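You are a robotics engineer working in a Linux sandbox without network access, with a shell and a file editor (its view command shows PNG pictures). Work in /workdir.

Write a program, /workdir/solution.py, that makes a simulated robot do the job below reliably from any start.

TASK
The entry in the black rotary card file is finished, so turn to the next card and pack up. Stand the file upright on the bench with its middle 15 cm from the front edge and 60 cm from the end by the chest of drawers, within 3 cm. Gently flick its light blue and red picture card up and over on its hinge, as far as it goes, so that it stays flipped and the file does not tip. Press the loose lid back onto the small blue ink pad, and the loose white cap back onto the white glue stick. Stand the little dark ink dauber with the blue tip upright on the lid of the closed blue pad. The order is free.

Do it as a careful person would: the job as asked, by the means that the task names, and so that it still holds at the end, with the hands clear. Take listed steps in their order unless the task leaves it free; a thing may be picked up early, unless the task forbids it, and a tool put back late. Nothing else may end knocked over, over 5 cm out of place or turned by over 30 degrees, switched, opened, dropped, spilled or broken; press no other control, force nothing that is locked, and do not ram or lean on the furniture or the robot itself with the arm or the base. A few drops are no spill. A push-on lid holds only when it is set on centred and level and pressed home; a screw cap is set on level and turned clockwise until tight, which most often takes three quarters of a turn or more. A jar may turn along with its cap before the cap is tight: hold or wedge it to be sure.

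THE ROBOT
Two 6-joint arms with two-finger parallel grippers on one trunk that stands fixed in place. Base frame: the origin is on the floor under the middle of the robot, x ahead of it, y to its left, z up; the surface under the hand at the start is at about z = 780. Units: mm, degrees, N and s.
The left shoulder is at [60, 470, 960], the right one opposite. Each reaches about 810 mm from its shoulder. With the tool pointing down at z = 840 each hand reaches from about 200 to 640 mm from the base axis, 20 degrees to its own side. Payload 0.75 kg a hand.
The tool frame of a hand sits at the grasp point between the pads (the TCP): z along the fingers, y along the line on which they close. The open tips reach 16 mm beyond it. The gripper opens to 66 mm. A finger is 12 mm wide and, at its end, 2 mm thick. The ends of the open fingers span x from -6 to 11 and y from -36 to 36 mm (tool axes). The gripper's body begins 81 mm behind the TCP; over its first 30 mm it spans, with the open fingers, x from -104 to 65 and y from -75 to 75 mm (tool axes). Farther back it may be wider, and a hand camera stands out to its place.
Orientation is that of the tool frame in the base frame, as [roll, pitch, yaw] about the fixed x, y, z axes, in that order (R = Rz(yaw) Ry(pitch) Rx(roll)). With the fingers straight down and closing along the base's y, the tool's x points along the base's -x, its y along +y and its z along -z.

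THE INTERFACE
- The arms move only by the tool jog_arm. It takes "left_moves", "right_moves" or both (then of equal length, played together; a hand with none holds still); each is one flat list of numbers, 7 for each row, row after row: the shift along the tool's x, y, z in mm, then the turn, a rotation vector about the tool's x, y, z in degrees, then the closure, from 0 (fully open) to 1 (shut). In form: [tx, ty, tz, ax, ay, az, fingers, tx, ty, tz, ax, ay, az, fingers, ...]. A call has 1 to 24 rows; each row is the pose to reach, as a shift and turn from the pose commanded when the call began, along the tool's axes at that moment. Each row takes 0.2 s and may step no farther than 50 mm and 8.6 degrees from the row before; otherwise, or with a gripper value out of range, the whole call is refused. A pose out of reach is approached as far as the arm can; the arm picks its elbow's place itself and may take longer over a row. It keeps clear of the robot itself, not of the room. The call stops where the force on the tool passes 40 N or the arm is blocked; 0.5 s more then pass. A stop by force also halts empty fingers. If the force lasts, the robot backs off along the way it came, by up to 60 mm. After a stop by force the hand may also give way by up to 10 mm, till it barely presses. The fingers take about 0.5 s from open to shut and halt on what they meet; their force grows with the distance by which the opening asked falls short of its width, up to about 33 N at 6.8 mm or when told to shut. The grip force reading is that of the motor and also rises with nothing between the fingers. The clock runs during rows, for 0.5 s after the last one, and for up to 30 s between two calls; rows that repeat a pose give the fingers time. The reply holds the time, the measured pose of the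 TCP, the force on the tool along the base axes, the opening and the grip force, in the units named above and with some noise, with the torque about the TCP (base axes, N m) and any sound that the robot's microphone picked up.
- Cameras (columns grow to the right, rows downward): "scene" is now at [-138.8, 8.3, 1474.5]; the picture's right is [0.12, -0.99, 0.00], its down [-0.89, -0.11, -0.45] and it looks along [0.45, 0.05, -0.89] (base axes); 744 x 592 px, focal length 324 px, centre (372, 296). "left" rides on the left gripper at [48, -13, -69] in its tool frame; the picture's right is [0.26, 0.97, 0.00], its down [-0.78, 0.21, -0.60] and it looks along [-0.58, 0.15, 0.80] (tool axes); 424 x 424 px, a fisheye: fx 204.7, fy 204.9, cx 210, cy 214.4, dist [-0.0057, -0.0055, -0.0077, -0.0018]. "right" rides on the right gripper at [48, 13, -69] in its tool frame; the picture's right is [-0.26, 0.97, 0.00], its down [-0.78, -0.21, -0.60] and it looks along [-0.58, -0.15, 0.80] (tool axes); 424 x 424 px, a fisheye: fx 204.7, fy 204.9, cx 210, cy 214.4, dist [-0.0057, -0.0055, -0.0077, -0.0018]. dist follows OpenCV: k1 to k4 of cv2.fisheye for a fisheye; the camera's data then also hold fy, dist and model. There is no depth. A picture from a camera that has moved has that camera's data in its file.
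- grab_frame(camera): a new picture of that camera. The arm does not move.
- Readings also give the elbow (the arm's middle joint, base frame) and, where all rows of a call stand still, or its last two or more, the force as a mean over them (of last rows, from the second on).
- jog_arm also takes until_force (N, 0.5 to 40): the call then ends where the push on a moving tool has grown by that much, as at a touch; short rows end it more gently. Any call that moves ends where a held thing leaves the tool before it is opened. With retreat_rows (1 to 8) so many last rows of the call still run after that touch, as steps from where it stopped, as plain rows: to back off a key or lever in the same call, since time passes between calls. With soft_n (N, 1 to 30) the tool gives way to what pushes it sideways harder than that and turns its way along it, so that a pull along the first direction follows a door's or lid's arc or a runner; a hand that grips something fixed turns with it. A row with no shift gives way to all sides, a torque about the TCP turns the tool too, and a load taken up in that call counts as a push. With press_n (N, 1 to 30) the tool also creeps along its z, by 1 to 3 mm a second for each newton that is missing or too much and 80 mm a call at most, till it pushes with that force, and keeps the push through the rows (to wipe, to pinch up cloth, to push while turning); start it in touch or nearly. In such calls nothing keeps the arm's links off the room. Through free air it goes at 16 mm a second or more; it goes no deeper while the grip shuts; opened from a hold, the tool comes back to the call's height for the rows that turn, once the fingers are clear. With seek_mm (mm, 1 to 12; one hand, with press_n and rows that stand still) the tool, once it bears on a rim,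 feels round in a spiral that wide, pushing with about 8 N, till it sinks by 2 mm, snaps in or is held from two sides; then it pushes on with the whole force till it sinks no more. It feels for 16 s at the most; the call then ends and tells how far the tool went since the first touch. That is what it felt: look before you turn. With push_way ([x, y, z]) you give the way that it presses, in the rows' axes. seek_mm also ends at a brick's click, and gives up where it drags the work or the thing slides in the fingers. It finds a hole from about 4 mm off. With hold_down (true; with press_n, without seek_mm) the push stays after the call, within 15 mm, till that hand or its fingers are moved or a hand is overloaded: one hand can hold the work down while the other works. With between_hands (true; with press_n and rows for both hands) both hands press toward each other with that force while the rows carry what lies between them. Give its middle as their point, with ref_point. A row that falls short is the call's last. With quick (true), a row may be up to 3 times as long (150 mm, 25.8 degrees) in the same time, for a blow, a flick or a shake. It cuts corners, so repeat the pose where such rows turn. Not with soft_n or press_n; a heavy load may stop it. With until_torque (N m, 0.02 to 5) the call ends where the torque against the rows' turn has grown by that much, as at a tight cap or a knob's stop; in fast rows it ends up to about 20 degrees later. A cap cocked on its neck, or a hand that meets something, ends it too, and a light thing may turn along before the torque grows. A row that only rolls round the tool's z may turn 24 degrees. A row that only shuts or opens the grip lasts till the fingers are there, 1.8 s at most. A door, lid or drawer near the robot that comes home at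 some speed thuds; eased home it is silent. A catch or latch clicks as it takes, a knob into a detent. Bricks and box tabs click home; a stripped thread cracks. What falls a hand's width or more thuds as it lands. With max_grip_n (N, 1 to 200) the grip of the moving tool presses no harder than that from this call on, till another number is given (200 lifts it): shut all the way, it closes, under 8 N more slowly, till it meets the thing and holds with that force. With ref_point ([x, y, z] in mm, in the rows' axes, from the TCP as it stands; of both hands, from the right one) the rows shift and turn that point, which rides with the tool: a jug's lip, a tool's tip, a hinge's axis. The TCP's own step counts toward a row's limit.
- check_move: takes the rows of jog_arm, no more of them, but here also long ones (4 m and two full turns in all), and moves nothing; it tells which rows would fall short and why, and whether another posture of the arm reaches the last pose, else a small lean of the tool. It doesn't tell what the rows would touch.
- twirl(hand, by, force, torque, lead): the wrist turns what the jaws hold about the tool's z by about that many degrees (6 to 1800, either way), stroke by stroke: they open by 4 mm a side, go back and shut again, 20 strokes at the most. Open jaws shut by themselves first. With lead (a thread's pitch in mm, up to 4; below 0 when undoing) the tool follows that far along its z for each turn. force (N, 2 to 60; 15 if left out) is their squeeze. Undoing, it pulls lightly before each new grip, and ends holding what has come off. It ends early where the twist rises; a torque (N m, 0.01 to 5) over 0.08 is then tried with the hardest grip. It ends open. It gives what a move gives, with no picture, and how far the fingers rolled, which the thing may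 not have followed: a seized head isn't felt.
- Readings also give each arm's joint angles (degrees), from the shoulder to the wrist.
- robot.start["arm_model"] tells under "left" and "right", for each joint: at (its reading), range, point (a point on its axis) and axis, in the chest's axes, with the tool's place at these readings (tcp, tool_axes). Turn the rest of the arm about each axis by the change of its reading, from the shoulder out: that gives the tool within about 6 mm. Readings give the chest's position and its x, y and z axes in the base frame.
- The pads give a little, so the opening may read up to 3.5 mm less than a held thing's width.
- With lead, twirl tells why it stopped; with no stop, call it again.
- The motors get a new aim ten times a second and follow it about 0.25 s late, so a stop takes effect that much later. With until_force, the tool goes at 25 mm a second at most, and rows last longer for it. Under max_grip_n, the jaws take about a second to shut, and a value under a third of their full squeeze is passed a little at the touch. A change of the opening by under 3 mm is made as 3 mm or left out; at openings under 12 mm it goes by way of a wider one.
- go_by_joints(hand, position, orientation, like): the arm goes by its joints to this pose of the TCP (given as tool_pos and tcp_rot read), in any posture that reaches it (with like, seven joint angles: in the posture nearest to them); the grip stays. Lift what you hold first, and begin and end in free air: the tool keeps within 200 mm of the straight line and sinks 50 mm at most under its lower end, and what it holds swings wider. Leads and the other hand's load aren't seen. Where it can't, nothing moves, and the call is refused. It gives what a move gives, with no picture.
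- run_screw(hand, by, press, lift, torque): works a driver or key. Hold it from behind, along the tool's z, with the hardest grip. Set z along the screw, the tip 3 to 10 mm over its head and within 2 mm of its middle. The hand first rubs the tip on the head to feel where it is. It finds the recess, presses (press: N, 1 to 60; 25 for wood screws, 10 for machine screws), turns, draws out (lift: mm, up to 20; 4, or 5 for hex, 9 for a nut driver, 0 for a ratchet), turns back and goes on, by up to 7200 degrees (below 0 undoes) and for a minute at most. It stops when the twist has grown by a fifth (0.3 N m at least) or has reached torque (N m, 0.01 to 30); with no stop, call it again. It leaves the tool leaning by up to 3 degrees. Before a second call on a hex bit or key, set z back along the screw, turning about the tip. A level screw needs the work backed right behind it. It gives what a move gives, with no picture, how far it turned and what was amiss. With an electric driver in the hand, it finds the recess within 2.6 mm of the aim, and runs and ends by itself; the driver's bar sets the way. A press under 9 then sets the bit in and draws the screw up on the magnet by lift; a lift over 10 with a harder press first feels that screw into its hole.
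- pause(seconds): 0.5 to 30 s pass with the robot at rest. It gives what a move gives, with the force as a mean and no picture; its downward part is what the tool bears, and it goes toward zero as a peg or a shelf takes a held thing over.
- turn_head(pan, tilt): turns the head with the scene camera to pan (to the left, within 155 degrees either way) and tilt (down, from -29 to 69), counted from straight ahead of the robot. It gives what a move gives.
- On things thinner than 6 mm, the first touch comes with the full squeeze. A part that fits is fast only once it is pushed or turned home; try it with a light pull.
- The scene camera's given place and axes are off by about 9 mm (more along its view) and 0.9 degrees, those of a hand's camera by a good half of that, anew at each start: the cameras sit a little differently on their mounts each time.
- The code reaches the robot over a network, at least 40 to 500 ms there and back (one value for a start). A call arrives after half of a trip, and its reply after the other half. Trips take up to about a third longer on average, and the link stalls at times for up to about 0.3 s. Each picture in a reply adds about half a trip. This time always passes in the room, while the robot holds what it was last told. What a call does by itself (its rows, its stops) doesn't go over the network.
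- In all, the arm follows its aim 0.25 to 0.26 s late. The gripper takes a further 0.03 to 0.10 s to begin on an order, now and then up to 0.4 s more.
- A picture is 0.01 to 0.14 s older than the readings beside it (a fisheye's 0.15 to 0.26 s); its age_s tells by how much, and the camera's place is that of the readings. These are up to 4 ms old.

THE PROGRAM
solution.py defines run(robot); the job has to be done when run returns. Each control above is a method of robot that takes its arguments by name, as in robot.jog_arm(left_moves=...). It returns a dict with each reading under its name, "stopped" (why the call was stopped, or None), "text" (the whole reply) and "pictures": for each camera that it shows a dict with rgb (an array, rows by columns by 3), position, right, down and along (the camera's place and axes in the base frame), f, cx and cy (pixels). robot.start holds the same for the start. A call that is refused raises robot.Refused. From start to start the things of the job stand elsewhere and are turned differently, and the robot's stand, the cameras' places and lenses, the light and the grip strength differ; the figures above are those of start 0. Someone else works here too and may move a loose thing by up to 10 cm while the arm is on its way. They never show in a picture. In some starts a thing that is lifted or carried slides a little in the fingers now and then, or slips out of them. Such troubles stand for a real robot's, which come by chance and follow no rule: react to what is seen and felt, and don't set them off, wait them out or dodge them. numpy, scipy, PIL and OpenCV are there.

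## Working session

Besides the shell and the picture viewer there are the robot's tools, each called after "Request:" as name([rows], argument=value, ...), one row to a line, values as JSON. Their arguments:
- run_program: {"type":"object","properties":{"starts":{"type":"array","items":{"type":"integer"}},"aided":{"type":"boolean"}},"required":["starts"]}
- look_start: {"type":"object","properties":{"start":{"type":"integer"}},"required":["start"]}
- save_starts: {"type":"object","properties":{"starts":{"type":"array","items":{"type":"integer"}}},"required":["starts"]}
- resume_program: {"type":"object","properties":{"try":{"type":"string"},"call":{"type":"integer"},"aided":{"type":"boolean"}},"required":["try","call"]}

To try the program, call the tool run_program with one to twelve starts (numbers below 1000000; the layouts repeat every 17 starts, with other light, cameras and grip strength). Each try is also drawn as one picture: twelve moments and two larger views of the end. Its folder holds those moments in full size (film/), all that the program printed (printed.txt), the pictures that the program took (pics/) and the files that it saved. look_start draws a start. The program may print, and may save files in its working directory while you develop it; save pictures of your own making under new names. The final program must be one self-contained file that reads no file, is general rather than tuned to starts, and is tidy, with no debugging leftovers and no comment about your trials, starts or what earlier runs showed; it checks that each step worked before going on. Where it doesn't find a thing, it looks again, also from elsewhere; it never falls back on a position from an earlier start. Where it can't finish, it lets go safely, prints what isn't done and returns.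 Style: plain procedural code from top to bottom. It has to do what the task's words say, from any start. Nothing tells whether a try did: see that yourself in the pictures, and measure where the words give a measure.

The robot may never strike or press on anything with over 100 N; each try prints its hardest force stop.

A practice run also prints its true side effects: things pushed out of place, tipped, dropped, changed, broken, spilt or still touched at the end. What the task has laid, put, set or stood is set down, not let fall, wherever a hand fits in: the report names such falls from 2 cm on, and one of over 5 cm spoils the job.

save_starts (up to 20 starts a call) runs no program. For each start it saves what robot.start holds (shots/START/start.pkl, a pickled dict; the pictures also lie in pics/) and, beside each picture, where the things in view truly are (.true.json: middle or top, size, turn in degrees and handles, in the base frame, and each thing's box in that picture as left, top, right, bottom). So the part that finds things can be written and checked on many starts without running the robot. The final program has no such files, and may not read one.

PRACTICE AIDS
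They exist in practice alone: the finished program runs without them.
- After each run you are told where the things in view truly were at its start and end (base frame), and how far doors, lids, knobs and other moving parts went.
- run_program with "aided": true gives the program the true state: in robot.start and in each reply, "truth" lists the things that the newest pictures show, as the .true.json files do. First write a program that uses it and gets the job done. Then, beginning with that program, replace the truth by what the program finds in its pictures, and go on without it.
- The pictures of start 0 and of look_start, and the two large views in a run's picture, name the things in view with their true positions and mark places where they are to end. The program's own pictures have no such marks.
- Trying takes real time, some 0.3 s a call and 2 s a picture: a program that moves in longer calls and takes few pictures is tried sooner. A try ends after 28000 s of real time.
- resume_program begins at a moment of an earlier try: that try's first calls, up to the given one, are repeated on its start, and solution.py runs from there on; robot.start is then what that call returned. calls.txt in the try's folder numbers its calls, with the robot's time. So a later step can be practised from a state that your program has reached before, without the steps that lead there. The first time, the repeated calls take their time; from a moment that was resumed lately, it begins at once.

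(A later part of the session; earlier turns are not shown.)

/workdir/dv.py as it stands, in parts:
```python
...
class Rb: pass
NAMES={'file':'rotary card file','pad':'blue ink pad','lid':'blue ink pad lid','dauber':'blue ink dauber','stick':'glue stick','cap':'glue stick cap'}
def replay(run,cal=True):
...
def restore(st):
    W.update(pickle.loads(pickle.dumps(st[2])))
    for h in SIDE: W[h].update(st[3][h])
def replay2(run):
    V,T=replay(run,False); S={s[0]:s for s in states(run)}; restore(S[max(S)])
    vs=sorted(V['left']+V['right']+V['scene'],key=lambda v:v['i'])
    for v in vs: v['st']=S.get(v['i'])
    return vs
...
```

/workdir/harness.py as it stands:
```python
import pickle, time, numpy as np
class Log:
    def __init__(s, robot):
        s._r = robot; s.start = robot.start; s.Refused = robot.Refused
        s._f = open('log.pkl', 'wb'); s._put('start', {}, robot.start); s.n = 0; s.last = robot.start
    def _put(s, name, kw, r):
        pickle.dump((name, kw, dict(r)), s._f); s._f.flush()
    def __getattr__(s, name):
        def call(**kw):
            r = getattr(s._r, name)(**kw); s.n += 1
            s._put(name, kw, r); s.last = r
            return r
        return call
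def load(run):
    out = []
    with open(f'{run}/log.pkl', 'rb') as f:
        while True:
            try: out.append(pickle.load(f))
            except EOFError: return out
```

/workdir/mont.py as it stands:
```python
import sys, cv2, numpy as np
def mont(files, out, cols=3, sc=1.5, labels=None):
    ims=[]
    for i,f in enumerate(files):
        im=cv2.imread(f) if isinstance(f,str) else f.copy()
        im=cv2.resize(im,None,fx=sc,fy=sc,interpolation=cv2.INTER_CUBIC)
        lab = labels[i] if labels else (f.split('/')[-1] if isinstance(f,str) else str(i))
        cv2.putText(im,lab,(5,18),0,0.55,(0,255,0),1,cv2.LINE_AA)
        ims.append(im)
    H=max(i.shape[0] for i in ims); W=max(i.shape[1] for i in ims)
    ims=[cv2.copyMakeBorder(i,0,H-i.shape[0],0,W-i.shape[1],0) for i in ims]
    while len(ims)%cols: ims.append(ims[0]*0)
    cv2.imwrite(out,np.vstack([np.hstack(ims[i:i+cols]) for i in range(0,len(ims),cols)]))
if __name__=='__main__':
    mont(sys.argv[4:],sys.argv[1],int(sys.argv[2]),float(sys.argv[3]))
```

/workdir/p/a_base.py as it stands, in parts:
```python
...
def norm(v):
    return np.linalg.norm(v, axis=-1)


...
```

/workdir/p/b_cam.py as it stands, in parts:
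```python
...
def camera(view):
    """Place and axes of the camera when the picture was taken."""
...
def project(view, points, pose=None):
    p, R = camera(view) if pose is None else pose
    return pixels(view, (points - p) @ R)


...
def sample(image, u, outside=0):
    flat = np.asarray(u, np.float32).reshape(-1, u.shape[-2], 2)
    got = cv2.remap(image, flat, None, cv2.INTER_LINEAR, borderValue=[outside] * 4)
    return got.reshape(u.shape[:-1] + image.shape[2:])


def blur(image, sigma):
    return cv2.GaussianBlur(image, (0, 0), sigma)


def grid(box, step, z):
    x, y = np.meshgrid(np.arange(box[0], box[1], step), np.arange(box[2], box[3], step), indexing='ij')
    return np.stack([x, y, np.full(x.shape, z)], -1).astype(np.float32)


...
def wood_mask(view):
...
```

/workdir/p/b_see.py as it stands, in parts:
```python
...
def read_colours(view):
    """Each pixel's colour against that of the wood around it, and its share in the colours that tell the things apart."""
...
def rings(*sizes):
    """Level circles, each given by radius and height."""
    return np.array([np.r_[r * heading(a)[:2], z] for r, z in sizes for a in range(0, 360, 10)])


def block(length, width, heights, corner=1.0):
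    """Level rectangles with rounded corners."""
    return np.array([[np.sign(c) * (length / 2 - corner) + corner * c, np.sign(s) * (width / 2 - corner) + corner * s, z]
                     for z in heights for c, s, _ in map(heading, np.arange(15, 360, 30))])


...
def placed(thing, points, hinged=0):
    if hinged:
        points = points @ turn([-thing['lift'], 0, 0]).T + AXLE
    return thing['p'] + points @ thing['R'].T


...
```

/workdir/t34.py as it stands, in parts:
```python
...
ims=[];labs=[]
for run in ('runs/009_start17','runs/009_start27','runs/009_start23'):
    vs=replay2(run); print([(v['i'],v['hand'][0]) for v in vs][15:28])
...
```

View /workdir/v/a.png

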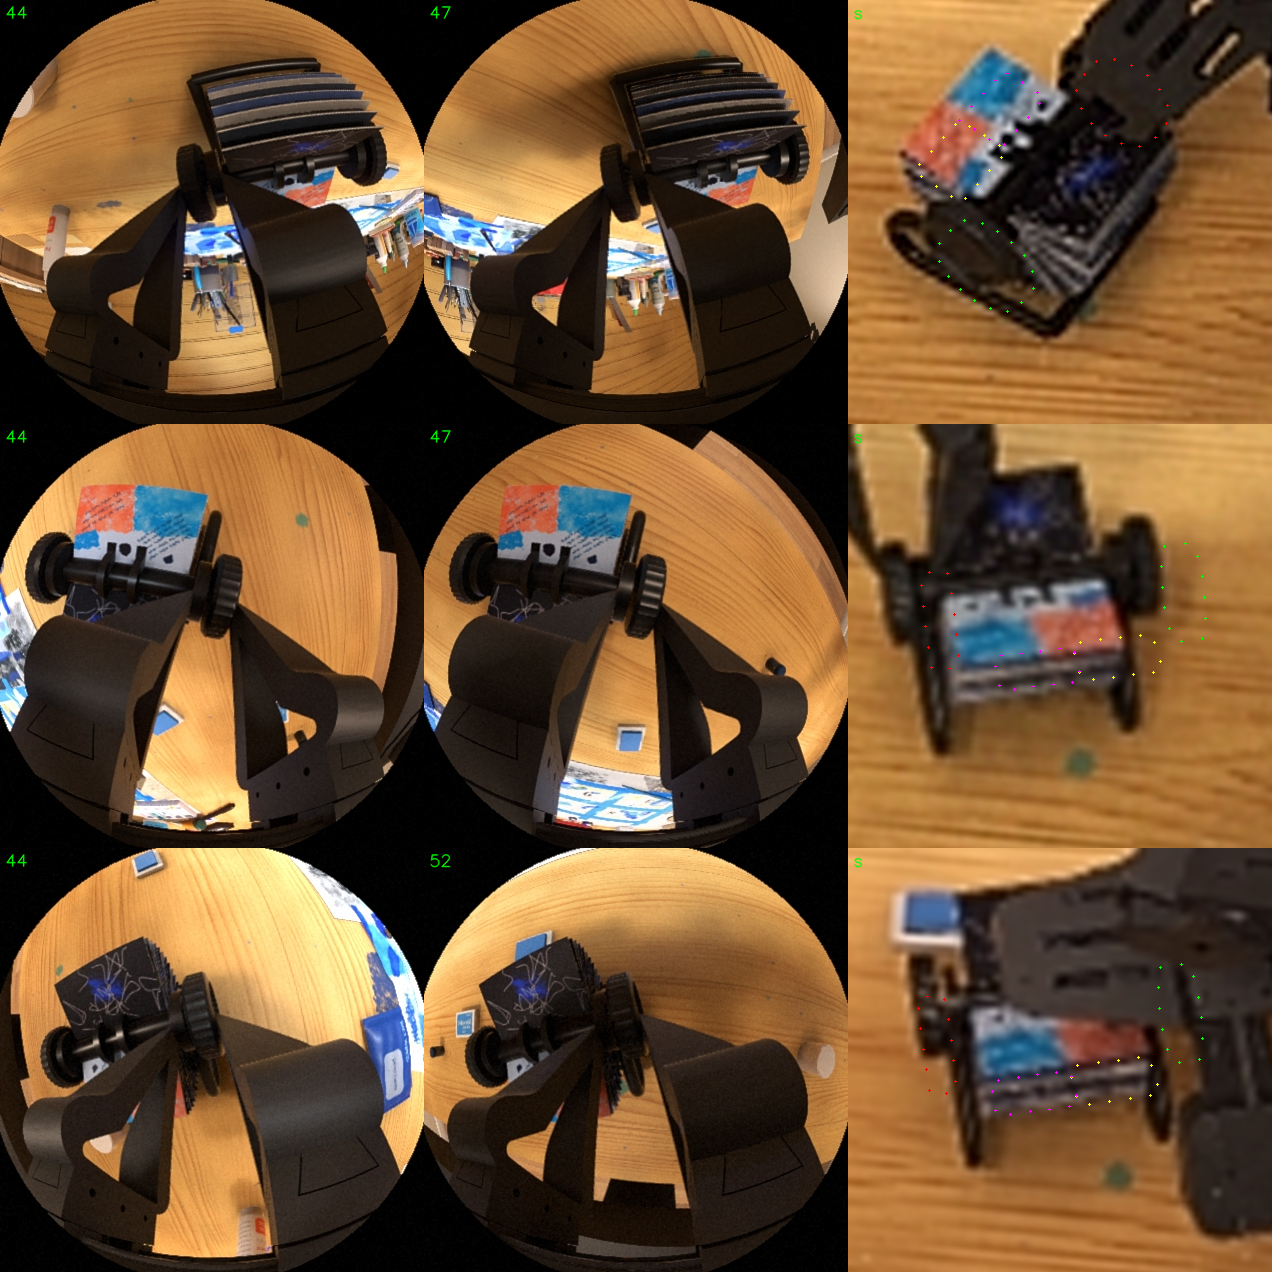

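```bash
cd /workdir && cat > t35.py <<'EOF'
from dv import *
ims=[];labs=[]
for run,ii in (('runs/009_start17',(66,71,74,76)),('runs/009_start27',(76,81,84,86)),('runs/009_start23',(75,80,83,85))):
    vs=replay2(run)
    for v in vs:
        if v['i'] in ii:
            restore(v['st']); th=W['things']['file']
            ims+= [v['rgb'][...,::-1].copy()]; labs+=[str(v['i'])]
            print(v['i'],[(k,v['T'][k]['centre'],v['T'][k].get('tilt')) for k in ('front art card','back art card','card file knob')])
mont(ims,'v/a.png',4,0.85,labs)
print({k:v['T'][k] for k in ('front art card','back art card','card file knob','rotary card file')})
EOF
python3 t35.py
```

```text
66 [('front art card', [389.0, 71.0, 847.0], None), ('back art card', [361.0, 24.0, 851.0], None), ('card file knob', [374.0, 45.0, 824.0], None)]
71 [('front art card', [365.0, 30.0, 861.0], None), ('back art card', [361.0, 24.0, 851.0], None), ('card file knob', [374.0, 45.0, 824.0], None)]
74 [('front art card', [362.0, 25.0, 854.0], None), ('back art card', [361.0, 24.0, 851.0], None), ('card file knob', [374.0, 45.0, 824.0], None)]
76 [('front art card', [362.0, 25.0, 854.0], None), ('back art card', [361.0, 24.0, 851.0], None), ('card file knob', [374.0, 45.0, 824.0], None)]
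76 [('front art card', [363.0, 43.0, 847.0], None), ('back art card', [415.0, 58.0, 851.0], None), ('card file knob', [390.0, 51.0, 824.0], None)]
81 [('front art card', [410.0, 57.0, 860.0], None), ('back art card', [417.0, 59.0, 851.0], None), ('card file knob', [392.0, 52.0, 824.0], None)]
84 [('front art card', [415.0, 58.0, 855.0], None), ('back art card', [417.0, 59.0, 851.0], None), ('card file knob', [392.0, 52.0, 824.0], None)]
86 [('front art card', [415.0, 58.0, 855.0], None), ('back art card', [417.0, 59.0, 851.0], None), ('card file knob', [392.0, 52.0, 824.0], None)]
75 [('front art card', [361.0, 50.0, 846.0], None), ('back art card', [414.0, 64.0, 851.0], None), ('card file knob', [389.0, 57.0, 824.0], None)]
80 [('front art card', [408.0, 62.0, 860.0], None), ('back art card', [414.0, 64.0, 851.0], None), ('card file knob', [389.0, 57.0, 824.0], None)]
83 [('front art card', [413.0, 64.0, 853.0], None), ('back art card', [414.0, 64.0, 851.0], None), ('card file knob', [389.0, 57.0, 824.0], None)]
85 [('front art card', [413.0, 64.0, 853.0], None), ('back art card', [414.0, 64.0, 851.0], None), ('card file knob', [389.0, 57.0, 824.0], None)]
{'front art card': {'name': 'front art card', 'centre': [413.0, 64.0, 853.0], 'moves': 'turns', 'axis': [0.26, -0.97, 0.0], 'pivot': [388.0, 57.0, 840.0], 'now': -138.0, 'shut_open': [0.0, -138.0]}, 'back art card': {'name': 'back art card', 'centre': [414.0, 64.0, 851.0], 'moves': 'turns', 'axis': [0.26, -0.97, 0.0], 'pivot': [388.0, 57.0, 840.0], 'now': -0.0, 'shut_open': [0.0, 138.0]}, 'card file knob': {'name': 'card file knob', 'centre': [389.0, 57.0, 824.0], 'handles': [[402.0, 7.0, 840.0]], 'moves': 'turns', 'axis': [0.26, -0.97, 0.0], 'pivot': [388.0, 57.0, 840.0], 'now': -1.2, 'shut_open': [0.0, 360.0]}, 'rotary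 card file': {'name': 'rotary card file', 'centre': [379.0, 55.0, 817.0], 'size': [91.0, 93.0, 77.0], 'yaw': -75.0, 'tilt': 0, 'foot_top_z': [778.0, 856.0]}}
```

View /workdir/v/a.png

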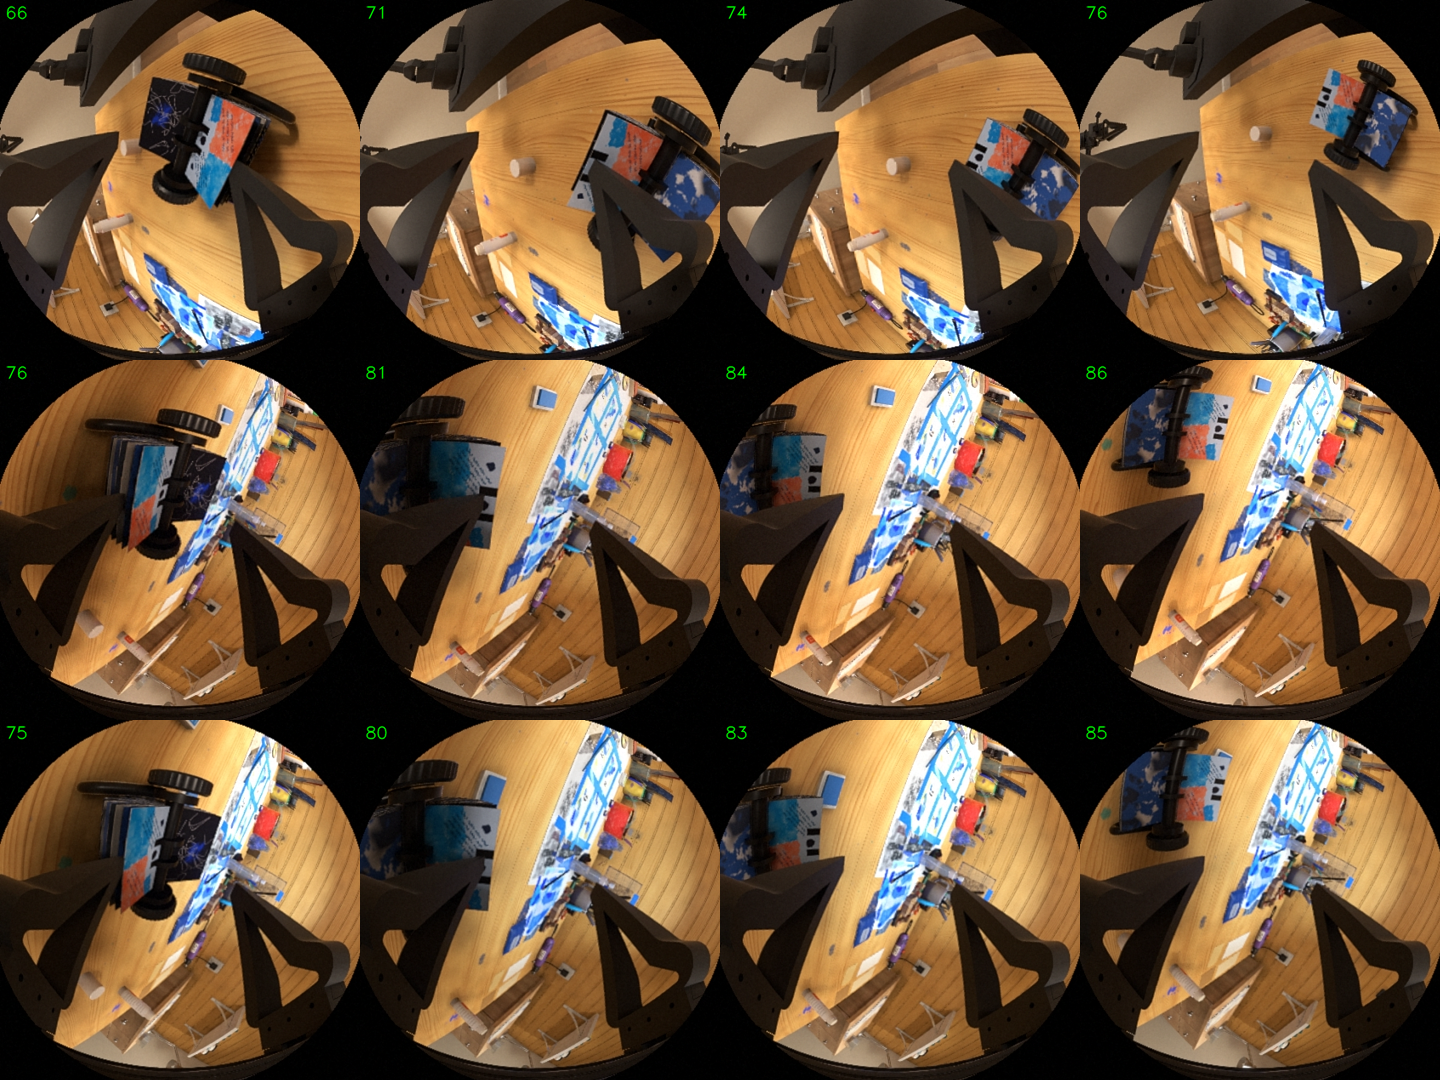

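```bash
cd /workdir && cat > t36.py <<'EOF'
from dv import *
L=load('runs/009_start17'); print([ (k,x[k]) for n,kw,x in L if 'snap' in x.get('text','') for k in x if not k.startswith(('left','right','text'))][:8])
out={}
def rel(view):
    level = np.log(blur(view['rgb'].astype(np.float32), 0.6) + 4)
    wood = wood_mask(view) > 0
    usual = around = np.median(level[wood] if wood.any() else level.reshape(-1, 3), 0)
    for sigma in (40, 16):
        r, g, b = np.moveaxis(level - around, 2, 0)
        like = (wood & (np.abs(b - r) < 0.25) & (np.abs(g) < 0.6)).astype(np.float32)
        around = (blur(level * like[..., None], sigma) + 0.02 * around) / (blur(like, sigma)[..., None] + 0.02)
    return (level-around).astype(np.float32)
PT={'dauber':rings((3,24.3)),'pad':block(26,14,[12.4],3),'lid':block(33,22,[10.3],3),'file':block(24,14,[68],6)+[-16.5,-39,0]}
for run in sorted(glob.glob('runs/00[89]_*')):
    vs=replay2(run)
    for v in vs:
        if v['hand']=='scene' or not v['st']: continue
        restore(v['st']); read_colours(v); R=None
        for n,th in W['things'].items():
            if n not in PT or any(W[h]['held'] and W[h]['held']['name']==n for h in SIDE): continue
            t=v['T'].get(NAMES[n])
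            if not t or norm((t['centre']-th['p'])[:2])>(16 if n=='file' else 8): continue
            P=placed(th,PT[n]); u=project(v,P); d=camera(v)[0]-P.mean(0)
            if norm(d)>260 or d[2]<0.6*norm(d) or sample(v['clear'],u).min()<1: continue
            if R is None: R=rel(v)
            c=np.median(sample(R,u),0)
            if c[2]-c[0]>0.5: out.setdefault(n,[]).append(c)
for n,c in out.items():
    c=np.array(c); print(n,len(c)); print(np.c_[np.percentile(c,[0,5,25,50,75,95,100],axis=0),np.percentile(c[:,2]-c[:,0],[0,5,25,50,75,95,100])].T)
ims=[]
for run,i in (('runs/009_start17',76),('runs/009_start27',86),('runs/009_start23',85)):
    vs=replay2(run); v=[v for v in vs if v['i']==i][0]; restore(v['st']); th=dict(W['things']['file'],lift=150.3)
    g=grid([-45,45,-65,5],0.2,0); im=sample(v['rgb'],project(v,placed(th,g,1)))[...,::-1].transpose(1,0,2).copy()
    for r in range(0,65,10): cv2.line(im,(0,int((65-r)*5)),(20,int((65-r)*5)),(0,255,0))
    for x in (-33,0,33): cv2.line(im,(int((x+45)*5),0),(int((x+45)*5),20),(0,255,0))
    ims.append(im)
mont(ims,'v/a.png',3,1)
EOF
python3 t36.py
```

```text
[('stopped', None), ('clock', 205.7), ('chest position', [-0.2, -0.2, 959.9]), ('chest axes', [[1.0, 0.0, 0.0005], [0.0, 1.0, 0.0002], [-0.0005, -0.0002, 1.0]]), ('head pan, tilt', [0.0, 54.1]), ('heard', 'snap'), ('truth', [{'name': 'rotary card file', 'centre': [380.0, 55.0, 817.0], 'size': [91.0, 93.0, 77.0], 'yaw': 150.0, 'tilt': 0, 'foot_top_z': [778.0, 856.0]}, {'name': 'bench front strip', 'top': [360.0, 280.0, 780.0], 'size': [1160.0, 250.0], 'yaw': -90.0}, {'name': 'front art card', 'centre': [362.0, 25.0, 854.0], 'moves': 'turns', 'axis': [-0.86, 0.51, 0.0], 'pivot': [375.0, 47.0, 840.0], 'now': -138.0, 'shut_open': [0.0, -138.0]}, {'name': 'blue ink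 pad', 'centre': [528.0, 212.0, 786.0], 'size': [46.0, 33.0, 13.0], 'yaw': 86.0, 'tilt': 0, 'foot_top_z': [780.0, 793.0]}, {'name': 'glue stick', 'centre': [563.0, -268.0, 833.0], 'size': [30.0, 30.0, 106.0], 'yaw': -42.0, 'tilt': 0, 'foot_top_z': [780.0, 886.0]}, {'name': 'blue ink dauber', 'centre': [396.0, 367.0, 793.0], 'size': [17.0, 17.0, 26.0], 'yaw': 31.0, 'tilt': 0, 'foot_top_z': [780.0, 806.0]}, {'name': 'blue ink pad lid', 'centre': [528.0, 212.0, 793.0], 'size': [46.0, 33.0, 11.0], 'yaw': -96.0, 'tilt': 1, 'foot_top_z': [787.0, 799.0]}, {'name': 'bottom tape strip', 'centre': [688.0, 263.0, 783.0], 'size': [360.0, 39.0, 0.0], 'yaw': -90.0, 'tilt': 0, 'foot_top_z': [782.0, 784.0]}, {'name': 'round paintbrush', 'centre': [682.0, 342.0, 787.0], 'size': [200.0, 8.0, 8.0], 'yaw': 75.0, 'tilt': 1, 'foot_top_z': [780.0, 793.0]}, {'name': 'card file knob', 'centre': [374.0, 45.0, 824.0], 'handles': [[330.0, 73.0, 840.0]], 'moves': 'turns', 'axis': [-0.86, 0.51, 0.0], 'pivot': [375.0, 47.0, 840.0], 'now': 0.2, 'shut_open': [0.0, 360.0]}, {'name': 'centre tape strip', 'centre': [776.0, 262.0, 782.0], 'size': [369.0, 32.0, 0.0], 'yaw': -90.0, 'tilt': 0, 'foot_top_z': [782.0, 783.0]}, {'name': 'back art card', 'centre': [361.0, 24.0, 851.0], 'moves': 'turns', 'axis': [-0.86, 0.51, 0.0], 'pivot': [375.0, 47.0, 840.0], 'now': -0.0, 'shut_open': [0.0, 138.0]}, {'name': 'painted card sheet', 'centre': [771.0, 256.0, 782.0], 'size': [315.0, 209.0, 0.0], 'yaw': -90.0, 'tilt': 0, 'foot_top_z': [782.0, 782.0]}, {'name': 'craft mat', 'centre': [782.0, 269.0, 781.0], 'size': [589.0, 383.0, 2.0], 'yaw': -90.0, 'tilt': 0, 'foot_top_z': [780.0, 782.0]}, {'name': 'middle tape strip', 'centre': [799.0, 266.0, 782.0], 'size': [28.0, 256.0, 0.0], 'yaw': -90.0, 'tilt': 0, 'foot_top_z': [782.0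, 782.0]}, {'name': 'right tape strip', 'centre': [790.0, 116.0, 782.0], 'size': [41.0, 295.0, 0.0], 'yaw': -90.0, 'tilt': 0, 'foot_top_z': [782.0, 782.0]}]), ('pictures', {})]
file 31
[[-2.02 -1.87 -1.57 -1.38 -1.14 -1.01 -0.85]
 [-1.28 -1.12 -0.29  0.02  0.09  0.20  0.29]
 [-0.21 -0.02  0.55  0.90  1.01  1.10  1.13]
 [ 1.75  1.82  2.01  2.15  2.28  2.45  2.55]]
pad 30
[[-1.58 -1.20 -1.14 -0.90 -0.58 -0.14 -0.05]
 [-1.28 -0.50 -0.26 -0.20 -0.02  0.22  0.28]
 [-0.53  0.41  0.65  0.68  0.76  0.98  1.03]
 [ 0.61  0.77  1.43  1.59  1.76  1.86  1.92]]
lid 11
[[-1.15 -1.12 -0.93 -0.80 -0.65 -0.55 -0.50]
 [-0.11 -0.09 -0.07 -0.01  0.09  0.16  0.17]
 [ 0.81  0.83  0.86  0.88  0.94  1.00  1.01]
 [ 1.41  1.43  1.63  1.67  1.82  2.01  2.02]]
dauber 6
[[-1.63 -1.61 -1.57 -1.54 -1.46 -1.43 -1.42]
 [-1.05 -1.04 -0.99 -0.95 -0.86 -0.84 -0.83]
 [-0.20 -0.18 -0.12 -0.08 -0.01  0.03  0.03]
 [ 1.42  1.42  1.43  1.45  1.47  1.48  1.48]]
```

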